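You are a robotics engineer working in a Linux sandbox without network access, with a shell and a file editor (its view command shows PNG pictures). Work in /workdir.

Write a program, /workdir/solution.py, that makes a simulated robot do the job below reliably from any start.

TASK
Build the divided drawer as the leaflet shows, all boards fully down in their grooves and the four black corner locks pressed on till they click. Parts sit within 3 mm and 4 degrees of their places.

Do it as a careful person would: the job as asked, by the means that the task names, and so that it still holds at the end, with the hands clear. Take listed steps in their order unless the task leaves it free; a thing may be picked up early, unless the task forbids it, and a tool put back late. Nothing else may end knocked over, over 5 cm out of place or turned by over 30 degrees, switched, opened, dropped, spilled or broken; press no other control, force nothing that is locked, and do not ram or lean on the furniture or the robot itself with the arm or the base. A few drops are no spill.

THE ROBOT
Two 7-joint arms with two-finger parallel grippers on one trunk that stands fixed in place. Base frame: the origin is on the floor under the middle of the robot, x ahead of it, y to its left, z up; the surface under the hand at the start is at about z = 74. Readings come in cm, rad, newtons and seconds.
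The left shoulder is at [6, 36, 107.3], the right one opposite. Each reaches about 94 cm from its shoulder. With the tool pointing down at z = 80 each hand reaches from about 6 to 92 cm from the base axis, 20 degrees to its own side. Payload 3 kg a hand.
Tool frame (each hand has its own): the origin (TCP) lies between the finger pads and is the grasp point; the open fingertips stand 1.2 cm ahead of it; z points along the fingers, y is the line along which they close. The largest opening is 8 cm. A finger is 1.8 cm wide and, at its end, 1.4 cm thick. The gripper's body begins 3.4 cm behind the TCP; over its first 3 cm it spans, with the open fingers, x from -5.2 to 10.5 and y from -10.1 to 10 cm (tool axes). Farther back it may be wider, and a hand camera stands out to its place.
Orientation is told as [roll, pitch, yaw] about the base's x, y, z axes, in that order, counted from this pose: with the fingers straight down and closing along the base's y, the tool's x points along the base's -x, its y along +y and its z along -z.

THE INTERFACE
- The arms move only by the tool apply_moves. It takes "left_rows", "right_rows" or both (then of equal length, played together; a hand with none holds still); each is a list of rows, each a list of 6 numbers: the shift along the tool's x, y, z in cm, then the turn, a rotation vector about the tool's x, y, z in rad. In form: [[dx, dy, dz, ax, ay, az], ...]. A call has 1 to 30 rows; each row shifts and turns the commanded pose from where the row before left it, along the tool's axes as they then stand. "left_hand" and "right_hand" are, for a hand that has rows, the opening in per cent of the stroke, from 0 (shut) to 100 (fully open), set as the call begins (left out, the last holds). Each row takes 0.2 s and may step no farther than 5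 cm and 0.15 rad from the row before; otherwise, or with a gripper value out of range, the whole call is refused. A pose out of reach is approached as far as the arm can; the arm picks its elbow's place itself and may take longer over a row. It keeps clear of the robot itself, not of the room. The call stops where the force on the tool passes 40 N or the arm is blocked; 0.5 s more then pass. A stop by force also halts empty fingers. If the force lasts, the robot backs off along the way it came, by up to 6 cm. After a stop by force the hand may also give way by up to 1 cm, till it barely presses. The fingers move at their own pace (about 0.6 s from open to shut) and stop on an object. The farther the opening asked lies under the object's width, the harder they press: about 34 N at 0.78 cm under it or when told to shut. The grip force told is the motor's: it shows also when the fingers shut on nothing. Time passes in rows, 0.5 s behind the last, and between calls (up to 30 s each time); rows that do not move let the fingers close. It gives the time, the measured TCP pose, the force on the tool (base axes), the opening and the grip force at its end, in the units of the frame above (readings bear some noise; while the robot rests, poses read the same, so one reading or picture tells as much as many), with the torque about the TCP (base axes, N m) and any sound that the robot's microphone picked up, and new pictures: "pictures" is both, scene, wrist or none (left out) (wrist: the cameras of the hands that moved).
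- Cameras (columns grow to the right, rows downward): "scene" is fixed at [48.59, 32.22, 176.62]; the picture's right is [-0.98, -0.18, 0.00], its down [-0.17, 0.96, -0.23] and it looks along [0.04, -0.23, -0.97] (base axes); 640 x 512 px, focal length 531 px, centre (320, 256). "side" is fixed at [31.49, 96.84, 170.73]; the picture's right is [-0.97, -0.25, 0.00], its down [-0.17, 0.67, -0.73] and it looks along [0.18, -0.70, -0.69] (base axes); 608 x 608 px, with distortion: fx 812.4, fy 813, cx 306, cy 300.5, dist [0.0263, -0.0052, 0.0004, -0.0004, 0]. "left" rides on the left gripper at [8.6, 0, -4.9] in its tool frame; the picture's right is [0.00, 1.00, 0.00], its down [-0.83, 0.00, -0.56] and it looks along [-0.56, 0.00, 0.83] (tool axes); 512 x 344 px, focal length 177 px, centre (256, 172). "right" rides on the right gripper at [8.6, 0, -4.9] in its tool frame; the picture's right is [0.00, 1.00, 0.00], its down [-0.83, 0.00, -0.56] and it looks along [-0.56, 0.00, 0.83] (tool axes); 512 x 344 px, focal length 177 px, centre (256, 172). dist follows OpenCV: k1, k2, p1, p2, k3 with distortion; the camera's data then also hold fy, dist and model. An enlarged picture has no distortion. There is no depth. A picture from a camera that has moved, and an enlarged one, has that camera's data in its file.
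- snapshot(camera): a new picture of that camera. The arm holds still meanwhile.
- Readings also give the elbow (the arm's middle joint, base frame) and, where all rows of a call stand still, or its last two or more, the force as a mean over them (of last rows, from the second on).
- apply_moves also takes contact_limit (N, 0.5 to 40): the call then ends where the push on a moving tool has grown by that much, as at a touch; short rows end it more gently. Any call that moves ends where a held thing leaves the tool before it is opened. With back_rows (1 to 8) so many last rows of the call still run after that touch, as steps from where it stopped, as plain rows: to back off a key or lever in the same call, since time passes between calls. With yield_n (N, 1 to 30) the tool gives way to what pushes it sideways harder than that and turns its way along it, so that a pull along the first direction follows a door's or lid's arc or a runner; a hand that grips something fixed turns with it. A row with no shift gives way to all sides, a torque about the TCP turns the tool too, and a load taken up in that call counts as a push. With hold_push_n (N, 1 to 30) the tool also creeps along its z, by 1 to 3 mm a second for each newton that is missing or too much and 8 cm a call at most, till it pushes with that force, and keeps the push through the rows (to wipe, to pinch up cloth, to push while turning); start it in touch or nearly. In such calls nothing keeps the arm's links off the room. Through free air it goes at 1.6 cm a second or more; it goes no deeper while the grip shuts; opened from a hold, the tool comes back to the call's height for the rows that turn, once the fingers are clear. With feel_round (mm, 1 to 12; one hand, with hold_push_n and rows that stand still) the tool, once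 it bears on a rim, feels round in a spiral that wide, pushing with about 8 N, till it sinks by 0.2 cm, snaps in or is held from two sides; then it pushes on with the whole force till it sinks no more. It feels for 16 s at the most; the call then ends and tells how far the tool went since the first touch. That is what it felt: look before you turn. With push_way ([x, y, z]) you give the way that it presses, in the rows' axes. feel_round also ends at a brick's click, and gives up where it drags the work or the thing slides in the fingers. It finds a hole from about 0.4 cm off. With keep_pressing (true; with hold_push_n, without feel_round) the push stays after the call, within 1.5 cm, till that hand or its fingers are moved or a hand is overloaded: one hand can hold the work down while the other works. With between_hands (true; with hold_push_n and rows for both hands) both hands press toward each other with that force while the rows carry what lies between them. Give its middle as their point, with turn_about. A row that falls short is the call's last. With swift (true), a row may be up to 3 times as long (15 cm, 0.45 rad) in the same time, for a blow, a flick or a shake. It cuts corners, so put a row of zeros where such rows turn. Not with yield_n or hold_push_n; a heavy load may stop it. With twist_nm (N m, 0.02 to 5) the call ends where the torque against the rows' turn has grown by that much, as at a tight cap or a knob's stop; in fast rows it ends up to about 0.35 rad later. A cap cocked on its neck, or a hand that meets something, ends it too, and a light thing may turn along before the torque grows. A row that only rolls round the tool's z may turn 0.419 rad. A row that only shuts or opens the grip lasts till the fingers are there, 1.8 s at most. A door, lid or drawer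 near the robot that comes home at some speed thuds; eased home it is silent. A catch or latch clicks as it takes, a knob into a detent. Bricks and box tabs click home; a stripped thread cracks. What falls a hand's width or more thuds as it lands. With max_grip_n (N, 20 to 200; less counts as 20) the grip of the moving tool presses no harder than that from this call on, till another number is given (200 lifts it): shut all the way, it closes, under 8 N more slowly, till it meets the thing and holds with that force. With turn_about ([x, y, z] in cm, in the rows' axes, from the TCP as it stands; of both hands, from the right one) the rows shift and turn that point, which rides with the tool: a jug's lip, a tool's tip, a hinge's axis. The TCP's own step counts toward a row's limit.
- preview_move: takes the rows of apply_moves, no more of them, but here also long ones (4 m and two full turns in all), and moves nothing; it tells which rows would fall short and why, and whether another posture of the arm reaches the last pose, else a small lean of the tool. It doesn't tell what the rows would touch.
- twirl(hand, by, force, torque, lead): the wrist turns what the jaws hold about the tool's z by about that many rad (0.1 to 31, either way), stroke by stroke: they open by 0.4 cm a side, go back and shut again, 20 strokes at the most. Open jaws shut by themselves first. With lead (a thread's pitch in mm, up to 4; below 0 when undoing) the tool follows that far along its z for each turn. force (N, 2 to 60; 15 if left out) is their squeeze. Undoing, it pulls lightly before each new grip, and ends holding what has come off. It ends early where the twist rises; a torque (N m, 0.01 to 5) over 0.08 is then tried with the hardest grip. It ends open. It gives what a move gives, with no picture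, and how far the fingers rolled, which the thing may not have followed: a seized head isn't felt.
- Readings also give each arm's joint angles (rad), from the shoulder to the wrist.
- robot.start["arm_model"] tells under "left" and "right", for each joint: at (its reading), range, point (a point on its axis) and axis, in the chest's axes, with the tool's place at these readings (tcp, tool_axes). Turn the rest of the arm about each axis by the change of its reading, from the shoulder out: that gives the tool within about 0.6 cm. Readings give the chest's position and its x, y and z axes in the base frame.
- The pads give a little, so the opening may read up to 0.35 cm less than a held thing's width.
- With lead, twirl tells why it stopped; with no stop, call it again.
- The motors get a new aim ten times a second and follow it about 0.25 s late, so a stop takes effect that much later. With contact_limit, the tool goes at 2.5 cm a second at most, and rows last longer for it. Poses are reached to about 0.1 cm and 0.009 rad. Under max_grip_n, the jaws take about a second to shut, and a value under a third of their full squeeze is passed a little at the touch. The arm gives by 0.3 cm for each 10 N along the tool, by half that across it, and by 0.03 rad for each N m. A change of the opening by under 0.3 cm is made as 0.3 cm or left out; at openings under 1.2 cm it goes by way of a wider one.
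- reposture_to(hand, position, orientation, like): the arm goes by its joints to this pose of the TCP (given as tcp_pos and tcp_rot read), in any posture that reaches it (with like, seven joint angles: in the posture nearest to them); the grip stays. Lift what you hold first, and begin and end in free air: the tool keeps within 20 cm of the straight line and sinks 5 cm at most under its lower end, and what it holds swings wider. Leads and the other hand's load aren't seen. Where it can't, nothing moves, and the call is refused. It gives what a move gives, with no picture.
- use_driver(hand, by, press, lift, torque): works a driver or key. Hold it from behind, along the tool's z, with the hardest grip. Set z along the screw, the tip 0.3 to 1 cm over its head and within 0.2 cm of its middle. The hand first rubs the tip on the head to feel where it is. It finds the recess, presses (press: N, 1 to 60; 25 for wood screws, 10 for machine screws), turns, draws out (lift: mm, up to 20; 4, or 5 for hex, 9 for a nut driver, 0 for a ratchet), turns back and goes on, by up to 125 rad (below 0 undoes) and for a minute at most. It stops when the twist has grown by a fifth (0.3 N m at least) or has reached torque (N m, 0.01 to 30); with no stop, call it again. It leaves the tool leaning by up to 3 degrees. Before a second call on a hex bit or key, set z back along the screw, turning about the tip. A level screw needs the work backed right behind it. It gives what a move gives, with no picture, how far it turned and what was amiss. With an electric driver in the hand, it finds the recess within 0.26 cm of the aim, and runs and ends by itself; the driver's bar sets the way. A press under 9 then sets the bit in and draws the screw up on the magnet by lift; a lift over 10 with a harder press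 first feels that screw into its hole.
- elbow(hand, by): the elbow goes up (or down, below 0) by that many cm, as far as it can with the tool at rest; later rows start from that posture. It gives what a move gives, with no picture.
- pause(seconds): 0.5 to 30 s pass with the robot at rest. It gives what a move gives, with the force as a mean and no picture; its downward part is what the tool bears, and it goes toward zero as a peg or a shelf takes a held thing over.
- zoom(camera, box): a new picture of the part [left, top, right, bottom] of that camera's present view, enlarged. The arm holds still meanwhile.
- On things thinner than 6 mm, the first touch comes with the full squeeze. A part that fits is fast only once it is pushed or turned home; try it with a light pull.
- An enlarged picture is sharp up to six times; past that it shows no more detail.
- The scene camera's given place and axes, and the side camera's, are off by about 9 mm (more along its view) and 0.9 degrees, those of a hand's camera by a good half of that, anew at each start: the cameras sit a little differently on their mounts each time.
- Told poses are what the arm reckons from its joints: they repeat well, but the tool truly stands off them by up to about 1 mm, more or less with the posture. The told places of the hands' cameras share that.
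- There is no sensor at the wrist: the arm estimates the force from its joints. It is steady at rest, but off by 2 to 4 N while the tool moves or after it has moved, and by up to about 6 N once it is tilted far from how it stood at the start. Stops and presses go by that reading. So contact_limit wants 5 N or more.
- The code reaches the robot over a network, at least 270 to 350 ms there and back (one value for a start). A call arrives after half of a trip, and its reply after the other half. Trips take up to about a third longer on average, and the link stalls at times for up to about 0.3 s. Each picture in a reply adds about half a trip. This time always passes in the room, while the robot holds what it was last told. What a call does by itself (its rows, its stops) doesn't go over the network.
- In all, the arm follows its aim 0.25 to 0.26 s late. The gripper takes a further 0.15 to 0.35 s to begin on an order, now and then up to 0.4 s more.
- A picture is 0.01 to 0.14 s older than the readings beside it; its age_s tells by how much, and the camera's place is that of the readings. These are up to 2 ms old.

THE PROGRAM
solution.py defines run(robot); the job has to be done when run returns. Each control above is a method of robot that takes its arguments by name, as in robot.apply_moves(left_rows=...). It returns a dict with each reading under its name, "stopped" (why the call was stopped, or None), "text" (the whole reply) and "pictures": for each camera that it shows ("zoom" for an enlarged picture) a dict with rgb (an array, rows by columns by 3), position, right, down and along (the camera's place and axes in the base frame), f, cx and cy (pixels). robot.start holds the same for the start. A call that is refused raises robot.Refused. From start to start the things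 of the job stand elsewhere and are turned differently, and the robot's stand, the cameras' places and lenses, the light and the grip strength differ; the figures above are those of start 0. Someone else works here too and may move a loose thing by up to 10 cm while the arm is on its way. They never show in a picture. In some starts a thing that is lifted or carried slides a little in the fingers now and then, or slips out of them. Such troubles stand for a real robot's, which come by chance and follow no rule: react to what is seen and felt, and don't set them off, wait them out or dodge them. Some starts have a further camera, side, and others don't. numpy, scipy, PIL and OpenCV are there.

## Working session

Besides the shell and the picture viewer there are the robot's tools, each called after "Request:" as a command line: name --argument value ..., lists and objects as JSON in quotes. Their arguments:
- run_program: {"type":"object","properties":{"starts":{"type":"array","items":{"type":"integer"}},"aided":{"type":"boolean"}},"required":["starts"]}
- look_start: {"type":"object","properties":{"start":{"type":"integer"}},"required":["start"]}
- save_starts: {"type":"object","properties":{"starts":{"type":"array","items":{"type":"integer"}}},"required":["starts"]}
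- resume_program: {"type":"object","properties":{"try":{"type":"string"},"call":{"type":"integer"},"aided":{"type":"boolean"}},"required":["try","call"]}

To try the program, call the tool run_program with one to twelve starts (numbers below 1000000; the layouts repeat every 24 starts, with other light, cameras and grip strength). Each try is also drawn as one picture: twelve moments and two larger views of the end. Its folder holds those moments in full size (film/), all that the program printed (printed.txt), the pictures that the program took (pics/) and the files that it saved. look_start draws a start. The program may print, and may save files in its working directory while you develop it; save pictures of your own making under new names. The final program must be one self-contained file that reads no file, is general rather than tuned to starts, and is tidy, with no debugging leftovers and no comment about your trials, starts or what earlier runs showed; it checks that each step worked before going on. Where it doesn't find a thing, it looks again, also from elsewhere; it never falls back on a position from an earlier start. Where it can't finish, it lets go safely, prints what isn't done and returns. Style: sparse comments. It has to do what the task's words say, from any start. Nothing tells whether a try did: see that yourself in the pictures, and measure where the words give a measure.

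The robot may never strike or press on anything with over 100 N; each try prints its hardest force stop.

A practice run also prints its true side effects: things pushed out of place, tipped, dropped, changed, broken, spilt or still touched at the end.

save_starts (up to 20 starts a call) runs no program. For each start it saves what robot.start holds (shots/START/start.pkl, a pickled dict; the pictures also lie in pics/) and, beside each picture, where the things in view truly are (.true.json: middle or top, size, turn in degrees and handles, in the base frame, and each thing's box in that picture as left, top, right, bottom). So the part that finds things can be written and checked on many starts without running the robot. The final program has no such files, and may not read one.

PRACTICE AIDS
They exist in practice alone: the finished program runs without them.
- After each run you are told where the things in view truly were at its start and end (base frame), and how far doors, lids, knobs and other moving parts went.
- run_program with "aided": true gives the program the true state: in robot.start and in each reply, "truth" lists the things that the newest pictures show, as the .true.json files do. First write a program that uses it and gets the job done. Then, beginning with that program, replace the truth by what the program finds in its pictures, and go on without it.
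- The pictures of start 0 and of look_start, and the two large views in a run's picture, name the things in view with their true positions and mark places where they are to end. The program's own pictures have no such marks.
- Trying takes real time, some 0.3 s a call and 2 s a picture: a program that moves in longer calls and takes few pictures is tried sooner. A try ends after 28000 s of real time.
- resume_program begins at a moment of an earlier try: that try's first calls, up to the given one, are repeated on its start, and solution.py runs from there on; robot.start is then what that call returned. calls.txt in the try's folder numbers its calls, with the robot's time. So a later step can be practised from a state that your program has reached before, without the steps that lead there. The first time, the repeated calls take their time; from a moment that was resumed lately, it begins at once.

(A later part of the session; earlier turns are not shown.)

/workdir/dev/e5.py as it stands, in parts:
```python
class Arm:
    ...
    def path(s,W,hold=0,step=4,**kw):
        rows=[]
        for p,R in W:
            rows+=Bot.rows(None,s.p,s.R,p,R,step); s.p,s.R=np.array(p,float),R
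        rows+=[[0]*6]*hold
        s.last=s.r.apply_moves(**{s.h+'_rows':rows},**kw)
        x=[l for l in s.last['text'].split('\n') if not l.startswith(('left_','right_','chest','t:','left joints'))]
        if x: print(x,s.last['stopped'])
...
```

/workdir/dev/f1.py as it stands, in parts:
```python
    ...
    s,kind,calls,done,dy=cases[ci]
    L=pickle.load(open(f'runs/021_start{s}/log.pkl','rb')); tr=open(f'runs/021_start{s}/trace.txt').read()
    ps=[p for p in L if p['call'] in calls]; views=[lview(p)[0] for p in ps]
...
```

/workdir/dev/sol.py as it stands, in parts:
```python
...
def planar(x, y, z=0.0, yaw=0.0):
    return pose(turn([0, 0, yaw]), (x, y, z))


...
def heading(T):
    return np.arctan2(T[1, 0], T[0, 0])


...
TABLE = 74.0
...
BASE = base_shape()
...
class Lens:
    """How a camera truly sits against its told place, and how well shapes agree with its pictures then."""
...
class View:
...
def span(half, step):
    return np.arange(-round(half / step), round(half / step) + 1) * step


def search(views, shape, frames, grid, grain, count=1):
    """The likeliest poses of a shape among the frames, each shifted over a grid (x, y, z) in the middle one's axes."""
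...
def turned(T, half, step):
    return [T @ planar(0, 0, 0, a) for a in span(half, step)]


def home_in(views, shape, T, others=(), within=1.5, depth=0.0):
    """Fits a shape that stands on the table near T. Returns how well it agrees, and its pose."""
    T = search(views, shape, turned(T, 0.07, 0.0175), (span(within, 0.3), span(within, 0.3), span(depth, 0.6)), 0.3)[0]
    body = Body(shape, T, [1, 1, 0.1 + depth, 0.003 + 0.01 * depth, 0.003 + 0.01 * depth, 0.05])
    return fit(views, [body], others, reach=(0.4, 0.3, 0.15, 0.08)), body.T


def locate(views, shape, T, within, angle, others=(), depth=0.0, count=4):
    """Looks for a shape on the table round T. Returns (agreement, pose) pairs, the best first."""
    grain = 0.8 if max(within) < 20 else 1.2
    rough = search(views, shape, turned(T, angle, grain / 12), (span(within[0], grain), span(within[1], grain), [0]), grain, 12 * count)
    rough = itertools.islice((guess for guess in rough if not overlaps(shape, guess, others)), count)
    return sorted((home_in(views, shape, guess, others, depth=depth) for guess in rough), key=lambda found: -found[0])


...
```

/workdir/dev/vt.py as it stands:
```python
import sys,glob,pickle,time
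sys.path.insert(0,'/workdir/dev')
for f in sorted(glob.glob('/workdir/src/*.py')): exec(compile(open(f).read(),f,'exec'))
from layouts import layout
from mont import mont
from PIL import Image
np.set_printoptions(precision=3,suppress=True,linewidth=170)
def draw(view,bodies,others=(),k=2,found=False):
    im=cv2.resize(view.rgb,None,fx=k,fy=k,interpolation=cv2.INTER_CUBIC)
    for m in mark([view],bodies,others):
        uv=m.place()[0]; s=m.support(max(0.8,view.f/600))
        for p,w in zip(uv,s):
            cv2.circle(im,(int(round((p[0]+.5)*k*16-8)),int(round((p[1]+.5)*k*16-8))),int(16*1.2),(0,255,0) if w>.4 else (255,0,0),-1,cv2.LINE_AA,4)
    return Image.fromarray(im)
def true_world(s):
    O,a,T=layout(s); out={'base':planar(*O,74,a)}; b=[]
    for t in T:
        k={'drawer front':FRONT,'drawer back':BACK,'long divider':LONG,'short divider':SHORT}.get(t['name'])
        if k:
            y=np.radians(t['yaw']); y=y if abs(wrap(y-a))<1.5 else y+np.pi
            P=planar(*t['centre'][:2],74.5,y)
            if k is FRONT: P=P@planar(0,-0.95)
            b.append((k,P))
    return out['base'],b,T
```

Request:
run_program --starts '[79,80,81,82,83,84]' --aided true

```text
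start 79: the program ran to its end; ended at 625 s after 269 calls; force stops 0; side effects: none; picture: runs/029_start79/film.png
truly, at the start (base frame, cm): drawer front middle [50.6, 29.8, 77.6], turned 180.0 degrees; drawer back middle [50.6, 24.2, 77.2], turned 180.0 degrees; long divider middle [50.5, 20.5, 76.8], turned 0.0 degrees; long divider middle [50.5, 17.1, 76.8], turned 0.0 degrees; long divider middle [46.5, -21.4, 76.8], turned 0.0 degrees; short divider middle [46.5, -24.9, 76.8], turned 0.0 degrees; short divider middle [46.5, -28.4, 76.8], turned 0.0 degrees; short divider middle [46.5, -31.9, 76.8], turned 0.0 degrees; corner lock middle [31.9, -31.5, 74.6], turned -46.0 degrees; corner lock middle [31.2, -25.9, 74.6], turned 135.0 degrees; corner lock middle [31.7, -36.4, 74.6], turned -82.0 degrees; corner lock middle [64.5, -30.0, 74.6], turned -155.0 degrees; wide board holder middle [50.5, 23.0, 74.9], turned -90.0 degrees; drawer leaflet middle [78.8, -9.3, 87.3], turned -93.0 degrees; red valve middle [66.0, -43.5, 76.7], turned -90.0 degrees; blue valve middle [58.0, -43.5, 76.7], turned -90.0 degrees
truly, at the end (base frame, cm): drawer front middle [34.4, -1.5, 77.1], turned -90.0 degrees; drawer back middle [59.3, -1.5, 77.5], turned -90.0 degrees; long divider middle [47.5, -1.5, 77.1], turned -90.0 degrees; long divider middle [41.9, -1.5, 77.1], turned -90.0 degrees; long divider middle [53.1, -1.5, 77.1], turned 90.0 degrees; short divider middle [47.5, -1.5, 77.1], turned 0.0 degrees; short divider middle [47.5, -8.1, 77.1], turned 0.0 degrees; short divider middle [47.6, 5.1, 77.1], turned 0.0 degrees; corner lock middle [36.7, -15.3, 80.9], turned -142.0 degrees; corner lock middle [59.3, 12.5, 80.9], turned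 -147.0 degrees; corner lock middle [36.7, 12.3, 80.9], turned 2.0 degrees; corner lock middle [59.3, -15.5, 80.9], turned 60.0 degrees
truly, parts that move: jack crank turns from 0 (shut) to 5400 (open) degrees: -0 at the start, -0 to -0 on the way, -0 at the end

start 80: the program ran to its end; ended at 871 s after 385 calls; force stops 1, the hardest at 44 N; side effects: none; picture: runs/029_start80/film.png
truly, at the start (base frame, cm): drawer front middle [35.7, 29.9, 77.6], turned -136.0 degrees; drawer back middle [39.7, 25.8, 77.2], turned -136.0 degrees; long divider middle [42.2, 23.2, 76.8], turned 44.0 degrees; long divider middle [44.6, 20.8, 76.8], turned 44.0 degrees; long divider middle [70.8, -9.2, 76.8], turned 45.0 degrees; short divider middle [73.3, -11.6, 76.8], turned 45.0 degrees; short divider middle [75.8, -14.1, 76.8], turned 45.0 degrees; short divider middle [78.3, -16.5, 76.8], turned 45.0 degrees; corner lock middle [65.4, -25.8, 74.6], turned 127.0 degrees; corner lock middle [88.8, -4.9, 74.6], turned 93.0 degrees; corner lock middle [56.4, -14.9, 74.6], turned 82.0 degrees; corner lock middle [91.2, -12.1, 74.6], turned 12.0 degrees; wide board holder middle [40.5, 25.0, 74.9], turned -46.0 degrees; drawer base middle [59.9, 8.4, 77.4], turned -45.0 degrees; narrow board holder middle [74.6, -12.8, 74.9], turned -45.0 degrees; drawer leaflet middle [88.5, 24.8, 87.3], turned -40.0 degrees
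truly, at the end (base frame, cm): drawer front middle [50.1, -1.2, 77.1], turned -46.0 degrees; drawer back middle [68.1, 16.3, 77.5], turned -46.0 degrees; long divider middle [59.6, 8.1, 77.1], turned 134.0 degrees; long divider middle [55.6, 4.2, 77.1], turned -46.0 degrees; long divider middle [63.6, 12.0, 77.1], turned 134.0 degrees; short divider middle [55.0, 12.8, 77.1], turned 44.0 degrees; short divider middle [64.2, 3.4, 77.1], turned 44.0 degrees; short divider middle [59.6, 8.1, 77.1], turned 44.0 degrees; corner lock middle [77.8, 6.3, 80.9], turned -67.0 degrees; corner lock middle [42.2, 10.4, 80.9], turned 27.0 degrees; corner lock middle [58.2, 26.3, 80.9], turned -165.0 degrees; corner lock middle [61.5, -9.3, 80.9], turned 125.0 degrees
truly, parts that move: jack table slides from 0 (shut) to 300 (open) mm: -0 at the start, -0 to -0 on the way, -0 at the end; jack crank turns from 0 (shut) to 5400 (open) degrees: -0 at the start, -0 to -0 on the way, -0 at the end

start 81: the program ran to its end; ended at 92 s after 29 calls; force stops 0; side effects: none; picture: runs/029_start81/film.png
truly, at the start (base frame, cm): drawer front middle [50.0, 0.0, 77.6], turned -180.0 degrees; drawer back middle [50.0, -5.6, 77.2], turned -180.0 degrees; long divider middle [50.0, -9.3, 76.8], turned 0.0 degrees; long divider middle [50.0, -12.7, 76.8], turned 0.0 degrees; long divider middle [47.2, -50.4, 76.8], turned -5.0 degrees; short divider middle [46.8, -53.9, 76.8], turned -5.0 degrees; short divider middle [46.5, -57.4, 76.8], turned -5.0 degrees; short divider middle [46.2, -60.9, 76.8], turned -5.0 degrees; corner lock middle [30.5, -57.8, 74.6], turned -129.0 degrees; corner lock middle [40.3, -66.8, 74.6], turned -87.0 degrees;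 corner lock middle [65.7, -47.3, 74.6], turned 14.0 degrees; corner lock middle [54.1, -67.0, 74.6], turned 105.0 degrees; narrow board holder middle [46.7, -55.6, 74.9], turned -95.0 degrees; wide board holder middle [50.0, -6.8, 74.9], turned -90.0 degrees; blue valve middle [58.0, -73.5, 76.7], turned -90.0 degrees; drawer base middle [48.3, -31.4, 77.4], turned -90.0 degrees
truly, at the end (base frame, cm): drawer front middle [50.0, 0.0, 77.6], turned -180.0 degrees; drawer back middle [50.0, -5.6, 77.2], turned -180.0 degrees; long divider middle [50.0, -9.3, 76.8], turned 0.0 degrees; long divider middle [50.0, -12.7, 76.8], turned 0.0 degrees; long divider middle [47.2, -50.4, 76.8], turned -5.0 degrees; short divider middle [46.8, -53.9, 76.8], turned -5.0 degrees; short divider middle [46.5, -57.4, 76.8], turned -5.0 degrees; short divider middle [46.2, -60.9, 76.8], turned -5.0 degrees; corner lock middle [30.5, -57.8, 74.6], turned -129.0 degrees; corner lock middle [40.3, -66.8, 74.6], turned -87.0 degrees; corner lock middle [65.7, -47.3, 74.6], turned 14.0 degrees; corner lock middle [54.1, -67.0, 74.6], turned 105.0 degrees
Not done: the right camera doesn't show the drawer clearly. Parts not fitted: {'front': 1, 'back': 1, 'long divider': 3, 'short divider': 3, 'corner lock': 4}

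start 82: the program ran to its end; ended at 835 s after 375 calls; force stops 0; side effects: none; picture: runs/029_start82/film.png
truly, at the start (base frame, cm): drawer front middle [53.9, 30.2, 77.6], turned -178.0 degrees; drawer back middle [54.1, 24.6, 77.2], turned -178.0 degrees; long divider middle [54.3, 20.9, 76.8], turned 2.0 degrees; long divider middle [54.4, 17.5, 76.8], turned 2.0 degrees; long divider middle [54.0, -24.1, 76.8], turned -2.0 degrees; short divider middle [53.9, -27.6, 76.8], turned -2.0 degrees; short divider middle [53.8, -31.1, 76.8], turned -2.0 degrees; short divider middle [53.6, -34.6, 76.8], turned -2.0 degrees; corner lock middle [41.0, -20.1, 74.6], turned -139.0 degrees; corner lock middle [37.7, -31.9, 74.6], turned -121.0 degrees; corner lock middle [73.6, -35.6, 74.6], turned 41.0 degrees; corner lock middle [67.0, -19.2, 74.6], turned -87.0 degrees; blue valve middle [68.0, -43.5, 76.7], turned -90.0 degrees; narrow board holder middle [53.8, -29.4, 74.9], turned -92.0 degrees; blue valve middle [68.0, -49.5, 76.7], turned -90.0 degrees; red valve middle [76.0, -43.5, 76.7], turned -90.0 degrees
truly, at the end (base frame, cm): drawer front middle [44.4, -1.4, 77.1], turned -90.0 degrees; drawer back middle [69.4, -1.3, 77.5], turned -90.0 degrees; long divider middle [57.6, -1.4, 77.1], turned 90.0 degrees; long divider middle [52.0, -1.4, 77.1], turned -90.0 degrees; long divider middle [63.2, -1.3, 77.1], turned 90.0 degrees; short divider middle [57.6, -8.0, 77.1], turned 0.0 degrees; short divider middle [57.6, -1.4, 77.1], turned 0.0 degrees; short divider middle [57.6, 5.3, 77.1], turned 0.0 degrees; corner lock middle [46.7, 12.4, 80.9], turned -54.0 degrees; corner lock middle [46.8, -15.2, 80.9], turned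 66.0 degrees; corner lock middle [69.4, -15.3, 80.9], turned 3.0 degrees; corner lock middle [69.3, 12.7, 80.9], turned 159.0 degrees

start 83: the program ran to its end; ended at 706 s after 314 calls; force stops 0; side effects: none; picture: runs/029_start83/film.png
truly, at the start (base frame, cm): drawer front middle [36.6, 36.4, 77.6], turned -134.0 degrees; drawer back middle [40.7, 32.5, 77.2], turned -134.0 degrees; long divider middle [43.4, 30.0, 76.8], turned 46.0 degrees; long divider middle [45.8, 27.6, 76.8], turned 46.0 degrees; long divider middle [71.4, -0.5, 76.8], turned 49.0 degrees; short divider middle [74.0, -2.7, 76.8], turned 49.0 degrees; short divider middle [76.7, -5.0, 76.8], turned 49.0 degrees; short divider middle [79.3, -7.3, 76.8], turned 49.0 degrees; corner lock middle [64.0, -15.5, 74.6], turned -151.0 degrees; corner lock middle [87.1, 18.8, 74.6], turned -2.0 degrees; corner lock middle [84.8, -9.8, 74.6], turned -45.0 degrees; corner lock middle [71.4, -24.4, 74.6], turned 140.0 degrees; wide board holder middle [41.6, 31.7, 74.9], turned -44.0 degrees; drawer leaflet middle [75.4, 44.0, 87.3], turned -58.0 degrees; drawer base middle [59.9, 15.5, 77.4], turned -45.0 degrees; narrow board holder middle [75.4, -3.9, 74.9], turned -41.0 degrees
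truly, at the end (base frame, cm): drawer front middle [49.9, 5.3, 77.1], turned -46.0 degrees; drawer back middle [67.8, 22.6, 77.5], turned -46.0 degrees; long divider middle [59.4, 14.4, 77.1], turned 134.0 degrees; long divider middle [55.3, 10.5, 77.1], turned -46.0 degrees; long divider middle [63.4, 18.3, 77.1], turned 134.0 degrees; short divider middle [63.9, 9.6, 77.1], turned 44.0 degrees; short divider middle [59.4, 14.4, 77.1], turned 44.0 degrees; short divider middle [54.8, 19.2, 77.1], turned 44.0 degrees; corner lock middle [77.5, 12.4, 80.9], turned -146.0 degrees; corner lock middle [61.1, -3.1, 80.9], turned 27.0 degrees; corner lock middle [42.0, 16.9, 80.9], turned -105.0 degrees; corner lock middle [58.1, 32.6, 80.9], turned -54.0 degrees; jack crank middle [20.4, 77.0, 72.5], turned to -0.0 degrees (shut 0.0, open 5400.0)
truly, parts that move: jack crank turns from 0 (shut) to 5400 (open) degrees: -0 at the start, -0 to -0 on the way, -0 at the end; jack table slides from 0 (shut) to 300 (open) mm: -0 at the start, -0 to -0 on the way, -0 at the end

start 84: the program ran to its end; ended at 787 s after 308 calls; force stops 0; side effects: none; picture: runs/029_start84/film.png
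truly, at the start (base frame, cm): drawer front middle [73.2, 35.9, 77.6], turned 178.0 degrees; drawer back middle [73.0, 30.2, 77.2], turned 178.0 degrees; long divider middle [72.9, 26.5, 76.8], turned -2.0 degrees; long divider middle [72.8, 23.1, 76.8], turned -2.0 degrees; long divider middle [69.3, -18.5, 76.8], turned 6.0 degrees; short divider middle [69.7, -22.0, 76.8], turned 6.0 degrees; short divider middle [70.1, -25.5, 76.8], turned 6.0 degrees; short divider middle [70.5, -29.0, 76.8], turned 6.0 degrees; corner lock middle [56.7, -4.2, 74.6], turned -129.0 degrees; corner lock middle [54.2, -24.6, 74.6], turned -76.0 degrees; corner lock middle [55.1, -10.5, 74.6], turned -130.0 degrees; corner lock middle [87.6, -28.9, 74.6], turned 125.0 degrees; narrow board holder middle [69.9, -23.8, 74.9], turned -84.0 degrees; drawer base middle [73.3, 3.6, 77.4], turned -90.0 degrees; wide board holder middle [73.0, 29.0, 74.9], turned -92.0 degrees; blue valve middle [83.0, -38.5, 76.7], turned -90.0 degrees
truly, at the end (base frame, cm): drawer front middle [59.2, 3.5, 77.1], turned -89.0 degrees; drawer back middle [84.1, 3.9, 77.5], turned -89.0 degrees; long divider middle [72.3, 3.7, 77.1], turned -89.0 degrees; long divider middle [66.7, 3.6, 77.1], turned -89.0 degrees; long divider middle [77.9, 3.8, 77.1], turned -89.0 degrees; short divider middle [72.3, -2.9, 77.1], turned 1.0 degrees; short divider middle [72.2, 3.7, 77.1], turned 1.0 degrees; short divider middle [72.1, 10.3, 77.1], turned 1.0 degrees; corner lock middle [83.9, 17.9, 80.9], turned -146.0 degrees; corner lock middle [84.3, -10.1, 80.9], turned 124.0 degrees; corner lock middle [61.3, 17.3, 80.9], turned -153.0 degrees; corner lock middle [95.3, -27.1, 74.6], turned 123.0 degrees
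truly, parts that move: jack crank turns from 0 (shut) to 5400 (open) degrees: -0 at the start, -0 to -0 on the way, -0 at the end
Not done: no hand can bring a lock to its stud. Parts not fitted: {'corner lock': 1}
```

```bash
cd /workdir && cat runs/029_start81/trace.txt | cut -c1-220; ls runs/029_start81 runs/029_start81/pics; cat dev/sum.sh; dev/sum.sh runs/029_start80 runs/029_start84 | cut -c1-260
```

```text
[5 4] find drawer (50.35,-26.40,74.00,179.15)
[5 5] leaflets ['(81.39,-29.08,74.01,-8.25)']
[5 5] pic 0 survey
[17 12] find drawer (47.97,-26.36,74.00,-0.78)
[29 19] find drawer (50.37,-26.41,74.00,179.24)
[29 19] END
runs/029_start81:
calls.txt
d000_survey.jpg
film
film.png
log.pkl
pics
printed.txt
solution.py
trace.txt

runs/029_start81/pics:
000_left.json
000_left.png
000_right.json
000_right.png
000_scene.json
000_scene.png
000_side.json
000_side.png
006_scene.json
006_scene.png
012_right.json
012_right.png
014_right.json
014_right.png
017_right.json
017_right.png
019_right.json
019_right.png
022_scene.json
022_scene.png
028_right.json
028_right.png
030_right.json
030_right.png
033_right.json
033_right.png
035_right.json
035_right.png
038_scene.json
038_scene.png
#!/bin/bash
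# key lines of traces
for d in "$@"; do echo "== $d"; grep -E "drop at|DROPPED|LOST|STUCK|fallen_pose|truth|KNOCKED|RESCUE|taken |HANDOVER|handed|preview|INSPECT|STRAIGHTEN|  ! |pic [0-9]+ fallen|press_lock|take_lock" $d/trace.txt | grep -v "drop at" | sed -E 's/^\[([0-9]+) [0-9]+\]/\1/; s/ +/ /g; s/joints.*//' | cut -c1-190; done
== runs/029_start80
65 INSPECT front down
83 INSPECT back down
103 INSPECT long divider down
123 INSPECT long divider down
152 INSPECT long divider down
171 INSPECT short divider down
189 INSPECT short divider down
208 INSPECT short divider down
223 take_lock True 2.07
237 ! apply_moves None ['heard: snap'] {'right_wrist_force': [-10.9, -4.9, 23.7]}
240 press_lock True
252 take_lock True 2.09
277 ! apply_moves stopped in row 3 (left hand): the force on the tool passed its limit at 44 N (the readings are from after the stop); the commanded pose is now the measured one [] {'left_wr
296 press_lock False
307 take_lock True 2.07
333 ! apply_moves None ['heard: snap'] {'left_wrist_force': [-6.2, 2.6, 17.7]}
336 press_lock True
347 take_lock True 2.04
357 ! apply_moves None ['heard: snap'] {'right_wrist_force': [-9.6, -2.5, 21.2]}
360 press_lock True
368 take_lock True 2.05
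380 ! apply_moves None ['heard: snap'] {'right_wrist_force': [-3.0, -8.2, 16.0]}
383 press_lock True
== runs/029_start84
35 INSPECT front down
79 INSPECT back down
98 INSPECT long divider down
116 INSPECT long divider down
147 INSPECT long divider down
165 INSPECT short divider down
186 INSPECT short divider down
204 INSPECT short divider down
228 take_lock True 2.07
239 ! apply_moves None ['heard: snap'] {'right_wrist_force': [-8.1, -1.7, 21.3]}
242 press_lock True
254 take_lock True 2.1
262 ! apply_moves None ['heard: snap'] {'left_wrist_force': [-6.4, 3.8, 16.0]}
265 press_lock True
278 take_lock False 3.81
293 take_lock True 2.04
303 ! apply_moves None ['heard: snap'] {'right_wrist_force': [-4.7, -6.0, 19.6]}
306 press_lock True
```

View /workdir/runs/029_start81/film.png

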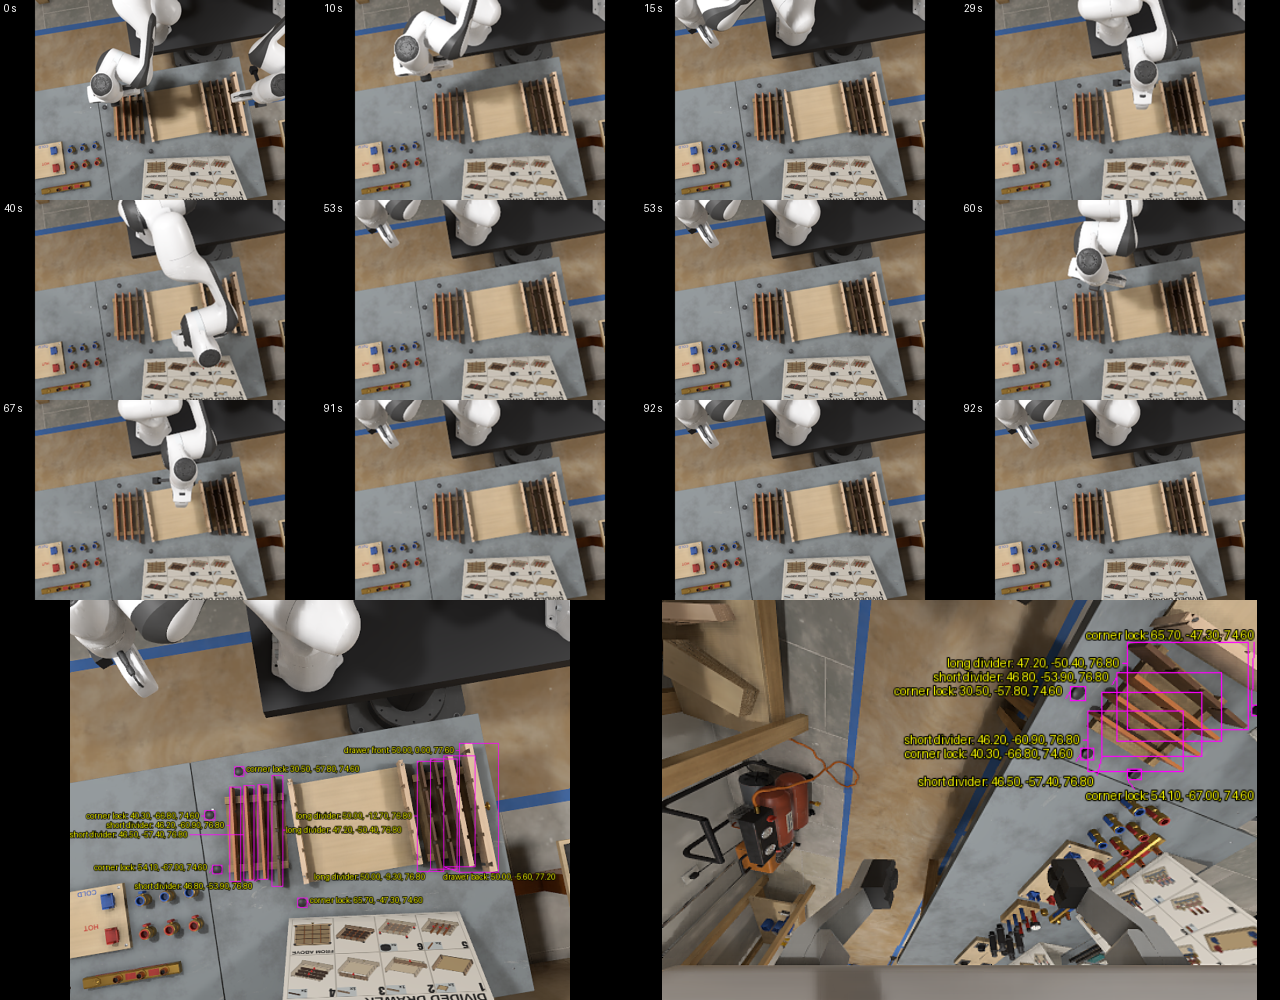

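View /workdir/runs/029_start81/d000_survey.jpg

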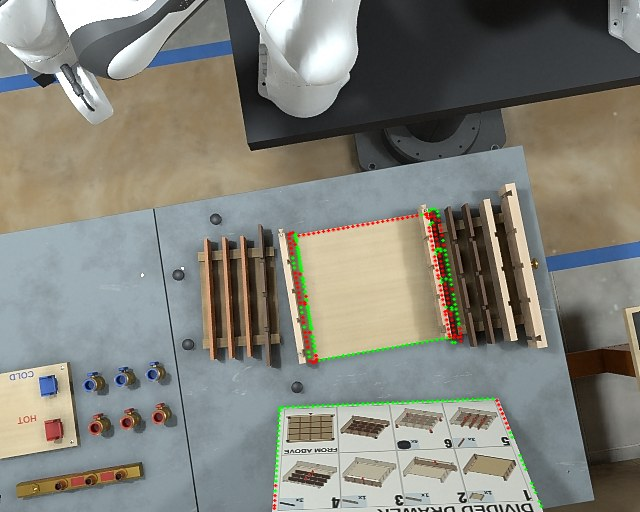

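```bash
cd /workdir && cat src/c_vision.py
```

```text
# ---------------------------------------------------------------- fitting shapes to pictures

SLANTS = 12


class Lens:
    """How a camera truly sits against its told place, and how well shapes agree with its pictures then."""

    def __init__(self, shift, angle):
        self.T = np.eye(4)
        self.home = np.eye(4)
        self.sigma = np.repeat([shift, angle], 3)
        self.quality = None


class Body:
    """A shape at a pose; sigma tells how far each of its six freedoms may lie from where it began."""

    def __init__(self, shape, T, sigma=None):
        self.shape, self.T, self.home = shape, T.copy(), T.copy()
        self.sigma = None if sigma is None else np.array(sigma, float)


class View:
    def __init__(self, picture, lens, blockers=(), camera=None):
        self.rgb = np.asarray(picture["rgb"])
        self.f, self.cx, self.cy = picture["f"], picture["cx"] - 0.5, picture["cy"] - 0.5
        if picture.get("dist") is not None:
            K = np.array([[self.f, 0, self.cx], [0, picture.get("fy", self.f), self.cy], [0, 0, 1]])
            plain = np.array([[self.f, 0, self.cx], [0, self.f, self.cy], [0, 0, 1]])
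            self.rgb = cv2.undistort(self.rgb, K, np.array(picture["dist"], float), None, plain)
        self.height, self.width = self.rgb.shape[:2]
        self.tone = cv2.GaussianBlur(np.log(self.rgb.astype(np.float32) + 40), (0, 0), 0.7)
        axes = np.array([picture["right"], picture["down"], picture["along"]]).T
        self.told = pose(Rotation.from_matrix(axes).as_matrix(), picture["position"])
        self.lens, self.blockers, self.camera = lens, list(blockers), camera
        self._ridges = self._distances = None

    @property
    def T(self):
        return self.told @ self.lens.T

    def project(self, points):
        q = apply(inv(self.T), points)
        depth = np.maximum(q[..., 2:], 1e-3)
        return q[..., :2] / depth * self.f + (self.cx, self.cy), q

    def shows(self, points, border=3):
        uv, q = self.project(points)
        return ((q[..., 2] > 1) & (uv[..., 0] > border) & (uv[..., 0] < self.width - 1 - border)
                & (uv[..., 1] > border) & (uv[..., 1] < self.height - 1 - border))

    def onto(self, uv, z):
        """Where the rays through these pixels meet the level z."""
        uv = np.asarray(uv, float)
        rays = np.concatenate([(uv - (self.cx, self.cy)) / self.f, np.ones(uv.shape[:-1] + (1,))], -1) @ self.T[:3, :3].T
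        return self.T[:3, 3] + rays * ((z - self.T[2, 3]) / rays[..., 2:])

    def sample(self, uv, image=None):
        uv = np.asarray(uv, np.float32)
        flat = uv.reshape(-1, 2)
        grid = np.pad(flat, ((0, -len(flat) % 1024), (0, 0))).reshape(-1, 1024, 2)
        out = cv2.remap(self.tone if image is None else image, grid, None, cv2.INTER_LINEAR, borderMode=cv2.BORDER_REPLICATE)
        return out.reshape(grid.shape[0] * 1024, -1)[:len(flat)].reshape(uv.shape[:-1] + (-1,))

    def bare(self, points, bodies):
        """Tells for each point whether its pixel is in the picture and clear of the bodies' outlines."""
        mask = np.ones((self.height, self.width), np.uint8)
        for body in [*bodies, *self.blockers]:
            for box in body.shape.boxes:
                uv, q = self.project(apply(body.T, list(itertools.product(*box.T))))
                if q[:, 2].min() > 0.3:
                    cv2.fillConvexPoly(mask, cv2.convexHull(np.int32(uv.round())), 0)
        return self.shows(points, 1) & (self.sample(self.project(points)[0], mask)[..., 0] > 0)

    def ridges(self):
        """The pixels on edges, as rows of (column, row, slant of the normal, weight)."""
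        if self._ridges is None:
            grey = self.tone.mean(2, keepdims=True)
            layers = np.concatenate([grey, 1.7 * (self.tone - grey)], 2)
            gx, gy = (cv2.Sobel(layers, cv2.CV_32F, k, 1 - k, scale=0.125) for k in (1, 0))
            xx, xy, yy = (gx * gx).sum(2), (gx * gy).sum(2), (gy * gy).sum(2)
            strength = np.sqrt(np.hypot(xx - yy, 2 * xy))
            slant = np.arctan2(2 * xy, xx - yy) / 2
            pixels = np.stack(np.meshgrid(np.arange(self.width), np.arange(self.height)), -1)
            across = np.stack([np.cos(slant), np.sin(slant)], -1)
            ridge = strength > max(0.025, 3 * np.median(strength))
            for side in (-1, 1):
                ridge &= strength >= self.sample(pixels + side * across, strength)[..., 0]
            self._ridges = np.c_[pixels[ridge], slant[ridge], (strength / (strength + 0.03))[ridge]]
        return self._ridges

    def only(self, keep):
        """The same view with some of its ridges."""
        view = copy.copy(self)
        view._ridges, view._distances = self.ridges()[keep], None
        return view

    def nearness(self, radius):
        """For each slant and pixel: how near an edge of that slant lies, less what clutter would give."""
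        if self._distances is None:
            blanks = np.ones((SLANTS, self.height, self.width), np.uint8)
            u, v, slant, _ = self.ridges().T
            for k, blank in enumerate(blanks):
                blank[np.int32(v), np.int32(u)] = abs(wrap(2 * slant - 2 * np.pi * k / SLANTS)) > 6.0 / SLANTS
            self._distances = np.float16([cv2.distanceTransform(b, cv2.DIST_L2, 3).clip(0, 200) for b in blanks])
        near = np.maximum(0, 1 - (np.float32(self._distances) / radius) ** 2)
        near -= 0.7 * near.mean(0)
        near[:, (0, -1), :] = near[:, :, (0, -1)] = 0
        return near


def snapshot(robot, camera, lens, blockers=()):
    return View(robot.snapshot(camera=camera)["pictures"][camera], lens, blockers, camera)


def zoom(robot, view, points, most):
    """An enlarged picture of a present view that holds the points."""
    size = np.array([view.width, view.height])
    uv = np.clip(view.project(np.reshape(points, (-1, 3)))[0], 0, size)
    extent = size * np.clip((np.ptp(uv, axis=0) / size).max(), 1 / most, 1)
    corner = np.clip((uv.min(0) + uv.max(0) - extent) / 2, 0, size - extent)
    reply = robot.zoom(camera=view.camera, box=[*corner.tolist(), *(corner + extent).tolist()])
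    return View(reply["pictures"]["zoom"], view.lens, view.blockers)


def hidden(points, eye, bodies):
    covered = np.zeros(len(points), bool)
    for body in bodies:
        if not len(body.shape.boxes) or not len(points):
            continue
        back = inv(body.T)
        p = apply(back, points).astype(np.float32)
        ray = apply(back, eye).astype(np.float32) - p
        ray[abs(ray) < 1e-6] = 1e-6
        boxes = (body.shape.boxes + [[0.02], [-0.02]]).astype(np.float32)
        enter, leave = np.float32(0), np.float32(1)
        for k in range(3):
            a, b = ((boxes[None, :, side, k] - p[:, k, None]) / ray[:, k, None] for side in (0, 1))
            enter, leave = np.maximum(enter, np.minimum(a, b)), np.minimum(leave, np.maximum(a, b))
        covered |= (enter < leave).any(1)
    return covered


class Marks:
    """The points on a body's edges that a view shows."""

    def __init__(self, view, body, others=(), spacing=5.0):
        self.view, self.body = view, body
        points, along, ids = body.shape.samples()
        world = apply(body.T, points)
        keep = np.flatnonzero(view.shows(world))
        if len(keep):
            uv = view.project(world[keep])[0]
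            step = np.r_[0, np.minimum(np.linalg.norm(np.diff(uv, axis=0), axis=1), spacing)]
            cell = np.cumsum(step) // spacing + ids[keep] * 1e6
            first = np.flatnonzero(np.r_[True, np.diff(cell) != 0])
            keep = keep[(first + np.r_[first[1:], len(keep)] - 1) // 2]
            ahead = view.project(apply(body.T, points[keep] + along[keep] * 0.1))[0] - view.project(world[keep])[0]
            length = np.linalg.norm(np.diff(body.shape.edges, axis=1)[ids[keep], 0], axis=1)
            keep = keep[np.linalg.norm(ahead, axis=1) * length * 10 > 3.5]
            keep = keep[~hidden(world[keep], view.T[:3, 3], [body, *others, *view.blockers])]
        self.points, self.along, self.ids = points[keep], along[keep], ids[keep]

    def __len__(self):
        return len(self.points)

    def place(self, T=None):
        """Pixels, normals in the picture and camera coordinates."""
        T = self.body.T if T is None else T
        uv, q = self.view.project(apply(T, self.points))
        d = self.view.project(apply(T, self.points + self.along * 0.02))[0] - uv
        d /= np.linalg.norm(d, axis=1, keepdims=True) + 1e-9
        return uv, np.c_[-d[:, 1], d[:, 0]], q

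    def profiles(self, reach):
        """Edge strength across each mark, in steps of half a pixel out to reach pixels."""
        uv, normal, _ = self.place()
        offsets = np.arange(-2 * reach - 2, 2 * reach + 3) / 2
        tangent = np.c_[normal[:, 1], -normal[:, 0]]
        line = uv[:, None] + normal[:, None] * offsets[:, None]
        strip = sum(self.view.sample(line + k * tangent[:, None]) for k in (-1.4, 0, 1.4)) / 3
        slope = (strip[:, 3:-1] - strip[:, 1:-3]) + (strip[:, 4:] - strip[:, :-4]) / 2
        grey = slope.mean(2, keepdims=True)
        return np.sqrt(grey[..., 0] ** 2 + 3 * ((slope - grey) ** 2).sum(2)) / 2

    def match(self, reach):
        """Finds the likeliest edge near each mark."""
        uv, self.normal, _ = self.place()
        self.reach, width = reach, int(np.ceil(reach)) + 1
        strength = self.profiles(width)
        offsets = np.arange(-2 * width + 1, 2 * width) / 2
        before, here, after = strength[:, :-2], strength[:, 1:-1], strength[:, 2:]
        peak = (here >= before) & (here > after) & (here > 0.012) & (abs(offsets) <= reach)
        merit = peak * here / (here + 0.05) * np.exp(-0.5 * (offsets / (0.6 * reach)) ** 2)
        rows, best = np.arange(len(uv)), merit.argmax(1)
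        a, b, c = before[rows, best], here[rows, best], after[rows, best]
        offset = offsets[best] + 0.25 * (a - c) / np.minimum(a - 2 * b + c, -1e-9)
        found = merit[rows, best] > 0
        self.weight = found * b / (b + 0.03)
        self.found = uv + self.normal * np.where(found, offset, 0)[:, None]

    def residuals(self):
        uv, _, q = self.place()
        pull = self.view.f / q[:, 2:] * np.c_[self.normal, -(self.normal * q[:, :2]).sum(1) / q[:, 2]]
        own = pull @ (self.view.T[:3, :3].T @ self.body.T[:3, :3])
        return (((uv - self.found) * self.normal).sum(1),
                np.c_[own, np.cross(self.points, own)], -np.c_[pull, np.cross(q, pull)])

    def support(self, within=1.0):
        """How well each mark lies on an edge, from 0 to 1."""
        self.match(3.0)
        return self.weight * np.exp(-0.5 * (self.residuals()[0] / within) ** 2)


def mark(views, bodies, others=()):
    marks = [Marks(v, b, [o for o in [*bodies, *others] if o is not b]) for v in views for b in bodies]
    return [m for m in marks if len(m)]


def settle(marks, free):
    """Moves the free bodies and lenses so that the marks fall on the edges matched to them."""
    slot = {id(thing): slice(6 * i, 6 * i + 6) for i, thing in enumerate(free)}
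    for _ in range(3):
        H, g = np.zeros((6 * len(free),) * 2), np.zeros(6 * len(free))
        for thing in free:
            s = slot[id(thing)]
            H[s, s] += np.diag(thing.sigma ** -2.0)
            g[s] += untwist(inv(thing.home) @ thing.T) / thing.sigma ** 2
        for m in marks:
            r, by_body, by_lens = m.residuals()
            J = np.zeros((len(r), len(g)))
            for thing, part in ((m.body, by_body), (m.view.lens, by_lens)):
                if id(thing) in slot:
                    J[:, slot[id(thing)]] = part
            w = m.weight / (1 + (r / (0.35 * m.reach)) ** 2) ** 2 / (0.3 + 0.05 * np.bincount(m.ids)[m.ids])
            H += J.T @ (J * w[:, None])
            g += J.T @ (w * r)
        step = -np.linalg.solve(H, g)
        for thing in free:
            thing.T = thing.T @ twist(step[slot[id(thing)]])
    spread = np.sqrt(np.diag(np.linalg.inv(H)))
    for thing in free:
        thing.spread = spread[slot[id(thing)]]


def fit(views, bodies, others=(), lenses=(), reach=(0.3, 0.2, 0.12, 0.06)):
    """Draws bodies and lenses onto the edges within each reach in turn. Returns how well they then agree."""
    marks = []
    for stage, width in enumerate(reach):
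        if stage % 2 == 0:
            marks = mark(views, bodies, others)
        if not marks:
            return 0.0
        for m in marks:
            m.match(float(np.clip(width * m.view.f / np.median(m.place()[2][:, 2]), 1.5, 40)))
        settle(marks, [b for b in bodies if b.sigma is not None] + list(lenses))
    return agreement(marks)


def agreement(marks):
    if not marks:
        return 0.0
    support = np.concatenate([m.support(max(0.8, m.view.f / 600)) for m in marks])
    return float(support.sum() / (len(support) + 10))


def span(half, step):
    return np.arange(-round(half / step), round(half / step) + 1) * step


def search(views, shape, frames, grid, grain, count=1):
    """The likeliest poses of a shape among the frames, each shifted over a grid (x, y, z) in the middle one's axes."""
    points, along, _ = shape.samples()
    level = np.flatnonzero(abs(along[:, 2]) < 0.95)
    level = level[np.linspace(0, len(level) - 1, min(len(level), int(200 / grain ** 0.7))).astype(int)]
    middle = frames[len(frames) // 2]
    shifts = np.array(list(itertools.product(*grid))) @ middle[:3, :3].T
    score = np.zeros((len(frames), len(shifts)), np.float32)
    for view in views:
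        back = inv(view.T)
        moves = (shifts @ back[:3, :3].T).astype(np.float32)
        field = view.nearness(max(1.5, 1.3 * grain * view.f / np.linalg.norm(view.T[:3, 3] - middle[:3, 3])))
        for k, T in enumerate(frames):
            seen = back @ T
            p, d = apply(seen, points[level]).astype(np.float32), (along[level] @ seen[:3, :3].T).astype(np.float32)
            depth = np.maximum(p[:, 2] + moves[:, 2:], 0.1)
            x, y = (p[:, 0] + moves[:, :1]) / depth, (p[:, 1] + moves[:, 1:2]) / depth
            slant = np.arctan2(x * d[:, 2] - d[:, 0], d[:, 1] - y * d[:, 2])
            bins = np.rint(slant * (SLANTS / np.pi)).astype(np.int32) % SLANTS
            u = np.clip(x * view.f + (view.cx + 0.5), 0, view.width - 1).astype(np.int32)
            v = np.clip(y * view.f + (view.cy + 0.5), 0, view.height - 1).astype(np.int32)
            score[k] += field[bins, v, u].mean(1)
    cube = score.reshape([len(frames)] + [len(g) for g in grid])
    peaks = np.argwhere((cube >= ndimage.maximum_filter(cube, 5)).reshape(score.shape))
    peaks = peaks[np.argsort(-score[tuple(peaks.T)])[:count]]
    return [shifted(frames[k], shifts[i]) for k, i in peaks]


def turned(T, half, step):
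    return [T @ planar(0, 0, 0, a) for a in span(half, step)]


def home_in(views, shape, T, others=(), within=1.5, depth=0.0):
    """Fits a shape that stands on the table near T. Returns how well it agrees, and its pose."""
    T = search(views, shape, turned(T, 0.07, 0.0175), (span(within, 0.3), span(within, 0.3), span(depth, 0.6)), 0.3)[0]
    body = Body(shape, T, [1, 1, 0.1 + depth, 0.003 + 0.01 * depth, 0.003 + 0.01 * depth, 0.05])
    return fit(views, [body], others, reach=(0.4, 0.3, 0.15, 0.08)), body.T


def locate(views, shape, T, within, angle, others=(), depth=0.0, count=4):
    """Looks for a shape on the table round T. Returns (agreement, pose) pairs, the best first."""
    grain = 0.8 if max(within) < 20 else 1.2
    rough = search(views, shape, turned(T, angle, grain / 12), (span(within[0], grain), span(within[1], grain), [0]), grain, 12 * count)
    rough = itertools.islice((guess for guess in rough if not overlaps(shape, guess, others)), count)
    return sorted((home_in(views, shape, guess, others, depth=depth) for guess in rough), key=lambda found: -found[0])


def overlaps(shape, T, bodies):
    """Tells whether a shape would stand in good part where one of the bodies stands."""
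    for body in bodies:
        low, high = body.shape.boxes[:, 0, :2].min(0), body.shape.boxes[:, 1, :2].max(0)
        p = apply(inv(body.T) @ T, shape.samples()[0][::20])[:, :2]
        if abs(body.T[2, 3] - TABLE) < 1 and ((p > low) & (p < high)).all(1).mean() > 0.25:
            return True
    return False


def calibrate(views, body, lens):
    """Finds how a camera sits, and the body's place with it if that is free, from views of the body."""
    for within, depth in ((3.0, 1.8), (1.5, 0.6)):
        found, marks = [home_in([view], body.shape, body.T, within=within, depth=depth) for view in views], []
        for view, (score, T) in zip(views, found):
            m = Marks(view, Body(body.shape, T))
            if len(m) and score >= 0.75 * max(f[0] for f in found):
                m.match(2.0)
                m.body, m.reach = body, 100
                marks.append(m)
        settle(marks, [lens] + [body] * (body.sigma is not None))
    return fit(views, [body], lenses=[lens], reach=(0.5, 0.4, 0.3, 0.2, 0.12, 0.06))


def clearance(points, bodies):
    """The least distance from the points to the bodies; below zero inside one."""
    least = 5.0
    for body in bodies:
        low, high = body.shape.boxes[:, 0], body.shape.boxes[:, 1]
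        p = apply(inv(body.T), points)
        p = p[((p > low.min(0) - least) & (p < high.max(0) + least)).all(1)][:, None]
        if len(p):
            out = np.maximum(low - p, p - high)
            least = min(least, (np.linalg.norm(np.maximum(out, 0), axis=2) + np.minimum(out.max(2), 0)).min())
    return least
```

```bash
cd /workdir && cat dev/lg.py | head -40; cat > dev/g1.py <<'E'
import sys,pickle,time; sys.path.insert(0,'dev')
from sol import *
np.set_printoptions(precision=2,suppress=True,linewidth=200)
L=pickle.load(open(sys.argv[1]+'/log.pkl','rb'))
def xy(T): return f'({T[0,3]:.2f},{T[1,3]:.2f},{T[2,3]:.2f},{np.degrees(heading(T)):.1f})'
p=L[0]; v=View(p,Lens(1,.02))
for s,T in locate([v],BASE,planar(62,0,TABLE),(38,78),np.pi,(),3.0,6): print(round(s,2),xy(T))
print('rough'); 
for T in search([v],BASE,turned(planar(62,0,TABLE),np.pi,.1),(span(38,1.2),span(78,1.2),[0]),1.2,14): print(xy(T))
print('true',[ (round(s,2),xy(T)) for s,T in [home_in([v],BASE,planar(48.3,-31.4+d,TABLE),depth=3) for d in (-1,0,1,2)]])
for p in L[1:5]:
    v=View(p,Lens(.6,.015)); t=time.time()
    print(p['cam'],[(round(s,2),xy(T)) for s,T in locate([v],BASE,planar(50.35,-26.4,TABLE),(9,9),.2,(),1.2,3)],time.time()-t)
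E
python3 dev/g1.py runs/029_start81
```

```text
exec(open('/workdir/dev/vt.py').read())
def lview(p):
    L=Lens(.6,.015)
    if p['cam']=='scene':
        L.T=p['slens']; return View(p,L),None,None
    T,gap,lT,ld=p['tool'][p['cam']]; L.T=lT
    return View(p,L,[Body(fingers(gap,0.12)+Shape(boxes=[[(-3.0,-10,-9),(3.0,10,-3.6)]]),T)]),T,ld
class O: pass
0.53 (50.35,-26.40,76.62,179.2)
0.53 (47.97,-26.36,76.55,-0.8)
0.51 (50.40,-26.41,76.71,179.3)
0.42 (50.10,-32.94,75.32,179.5)
0.41 (50.10,-32.77,75.19,179.4)
0.35 (47.65,-34.47,75.10,-0.8)
rough
(47.60,-26.40,74.00,0.0)
(50.00,-26.40,74.00,177.6)
(50.00,-26.40,74.00,-177.6)
(47.60,-33.60,74.00,0.0)
(50.00,-33.60,74.00,177.6)
(50.00,-33.60,74.00,-177.6)
(47.60,-6.00,74.00,0.0)
(50.00,-7.20,74.00,-177.6)
(48.80,-52.80,74.00,0.0)
(51.20,-52.80,74.00,-177.6)
(50.00,-7.20,74.00,177.6)
(50.00,-52.80,74.00,177.6)
(50.00,-8.40,74.00,85.9)
(47.60,-26.40,74.00,-91.7)
true [(0.41, '(47.71,-32.74,75.31,-0.7)'), (0.43, '(47.87,-29.88,72.06,-0.9)'), (0.51, '(47.74,-29.75,75.58,-0.9)'), (0.76, '(47.76,-28.36,75.10,-0.9)')]
right [(0.63, '(46.88,-30.88,73.15,0.3)'), (0.33, '(46.80,-27.11,73.38,0.3)'), (0.3, '(46.85,-21.13,73.30,-0.4)')] 0.2994842529296875
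right [(0.6, '(47.03,-31.95,73.18,0.3)'), (0.27, '(46.83,-27.37,72.90,0.6)'), (0.22, '(47.99,-22.01,74.70,1.2)')] 0.3182656764984131
right [(0.58, '(47.51,-30.61,73.11,0.2)'), (0.28, '(47.66,-35.20,73.56,0.3)'), (0.26, '(47.68,-18.62,72.79,0.4)')] 0.2971065044403076
right [(0.61, '(48.16,-30.98,73.12,0.3)'), (0.32, '(53.85,-30.94,73.14,0.6)'), (0.24, '(48.19,-35.41,73.24,0.2)')] 0.30308961868286133
```

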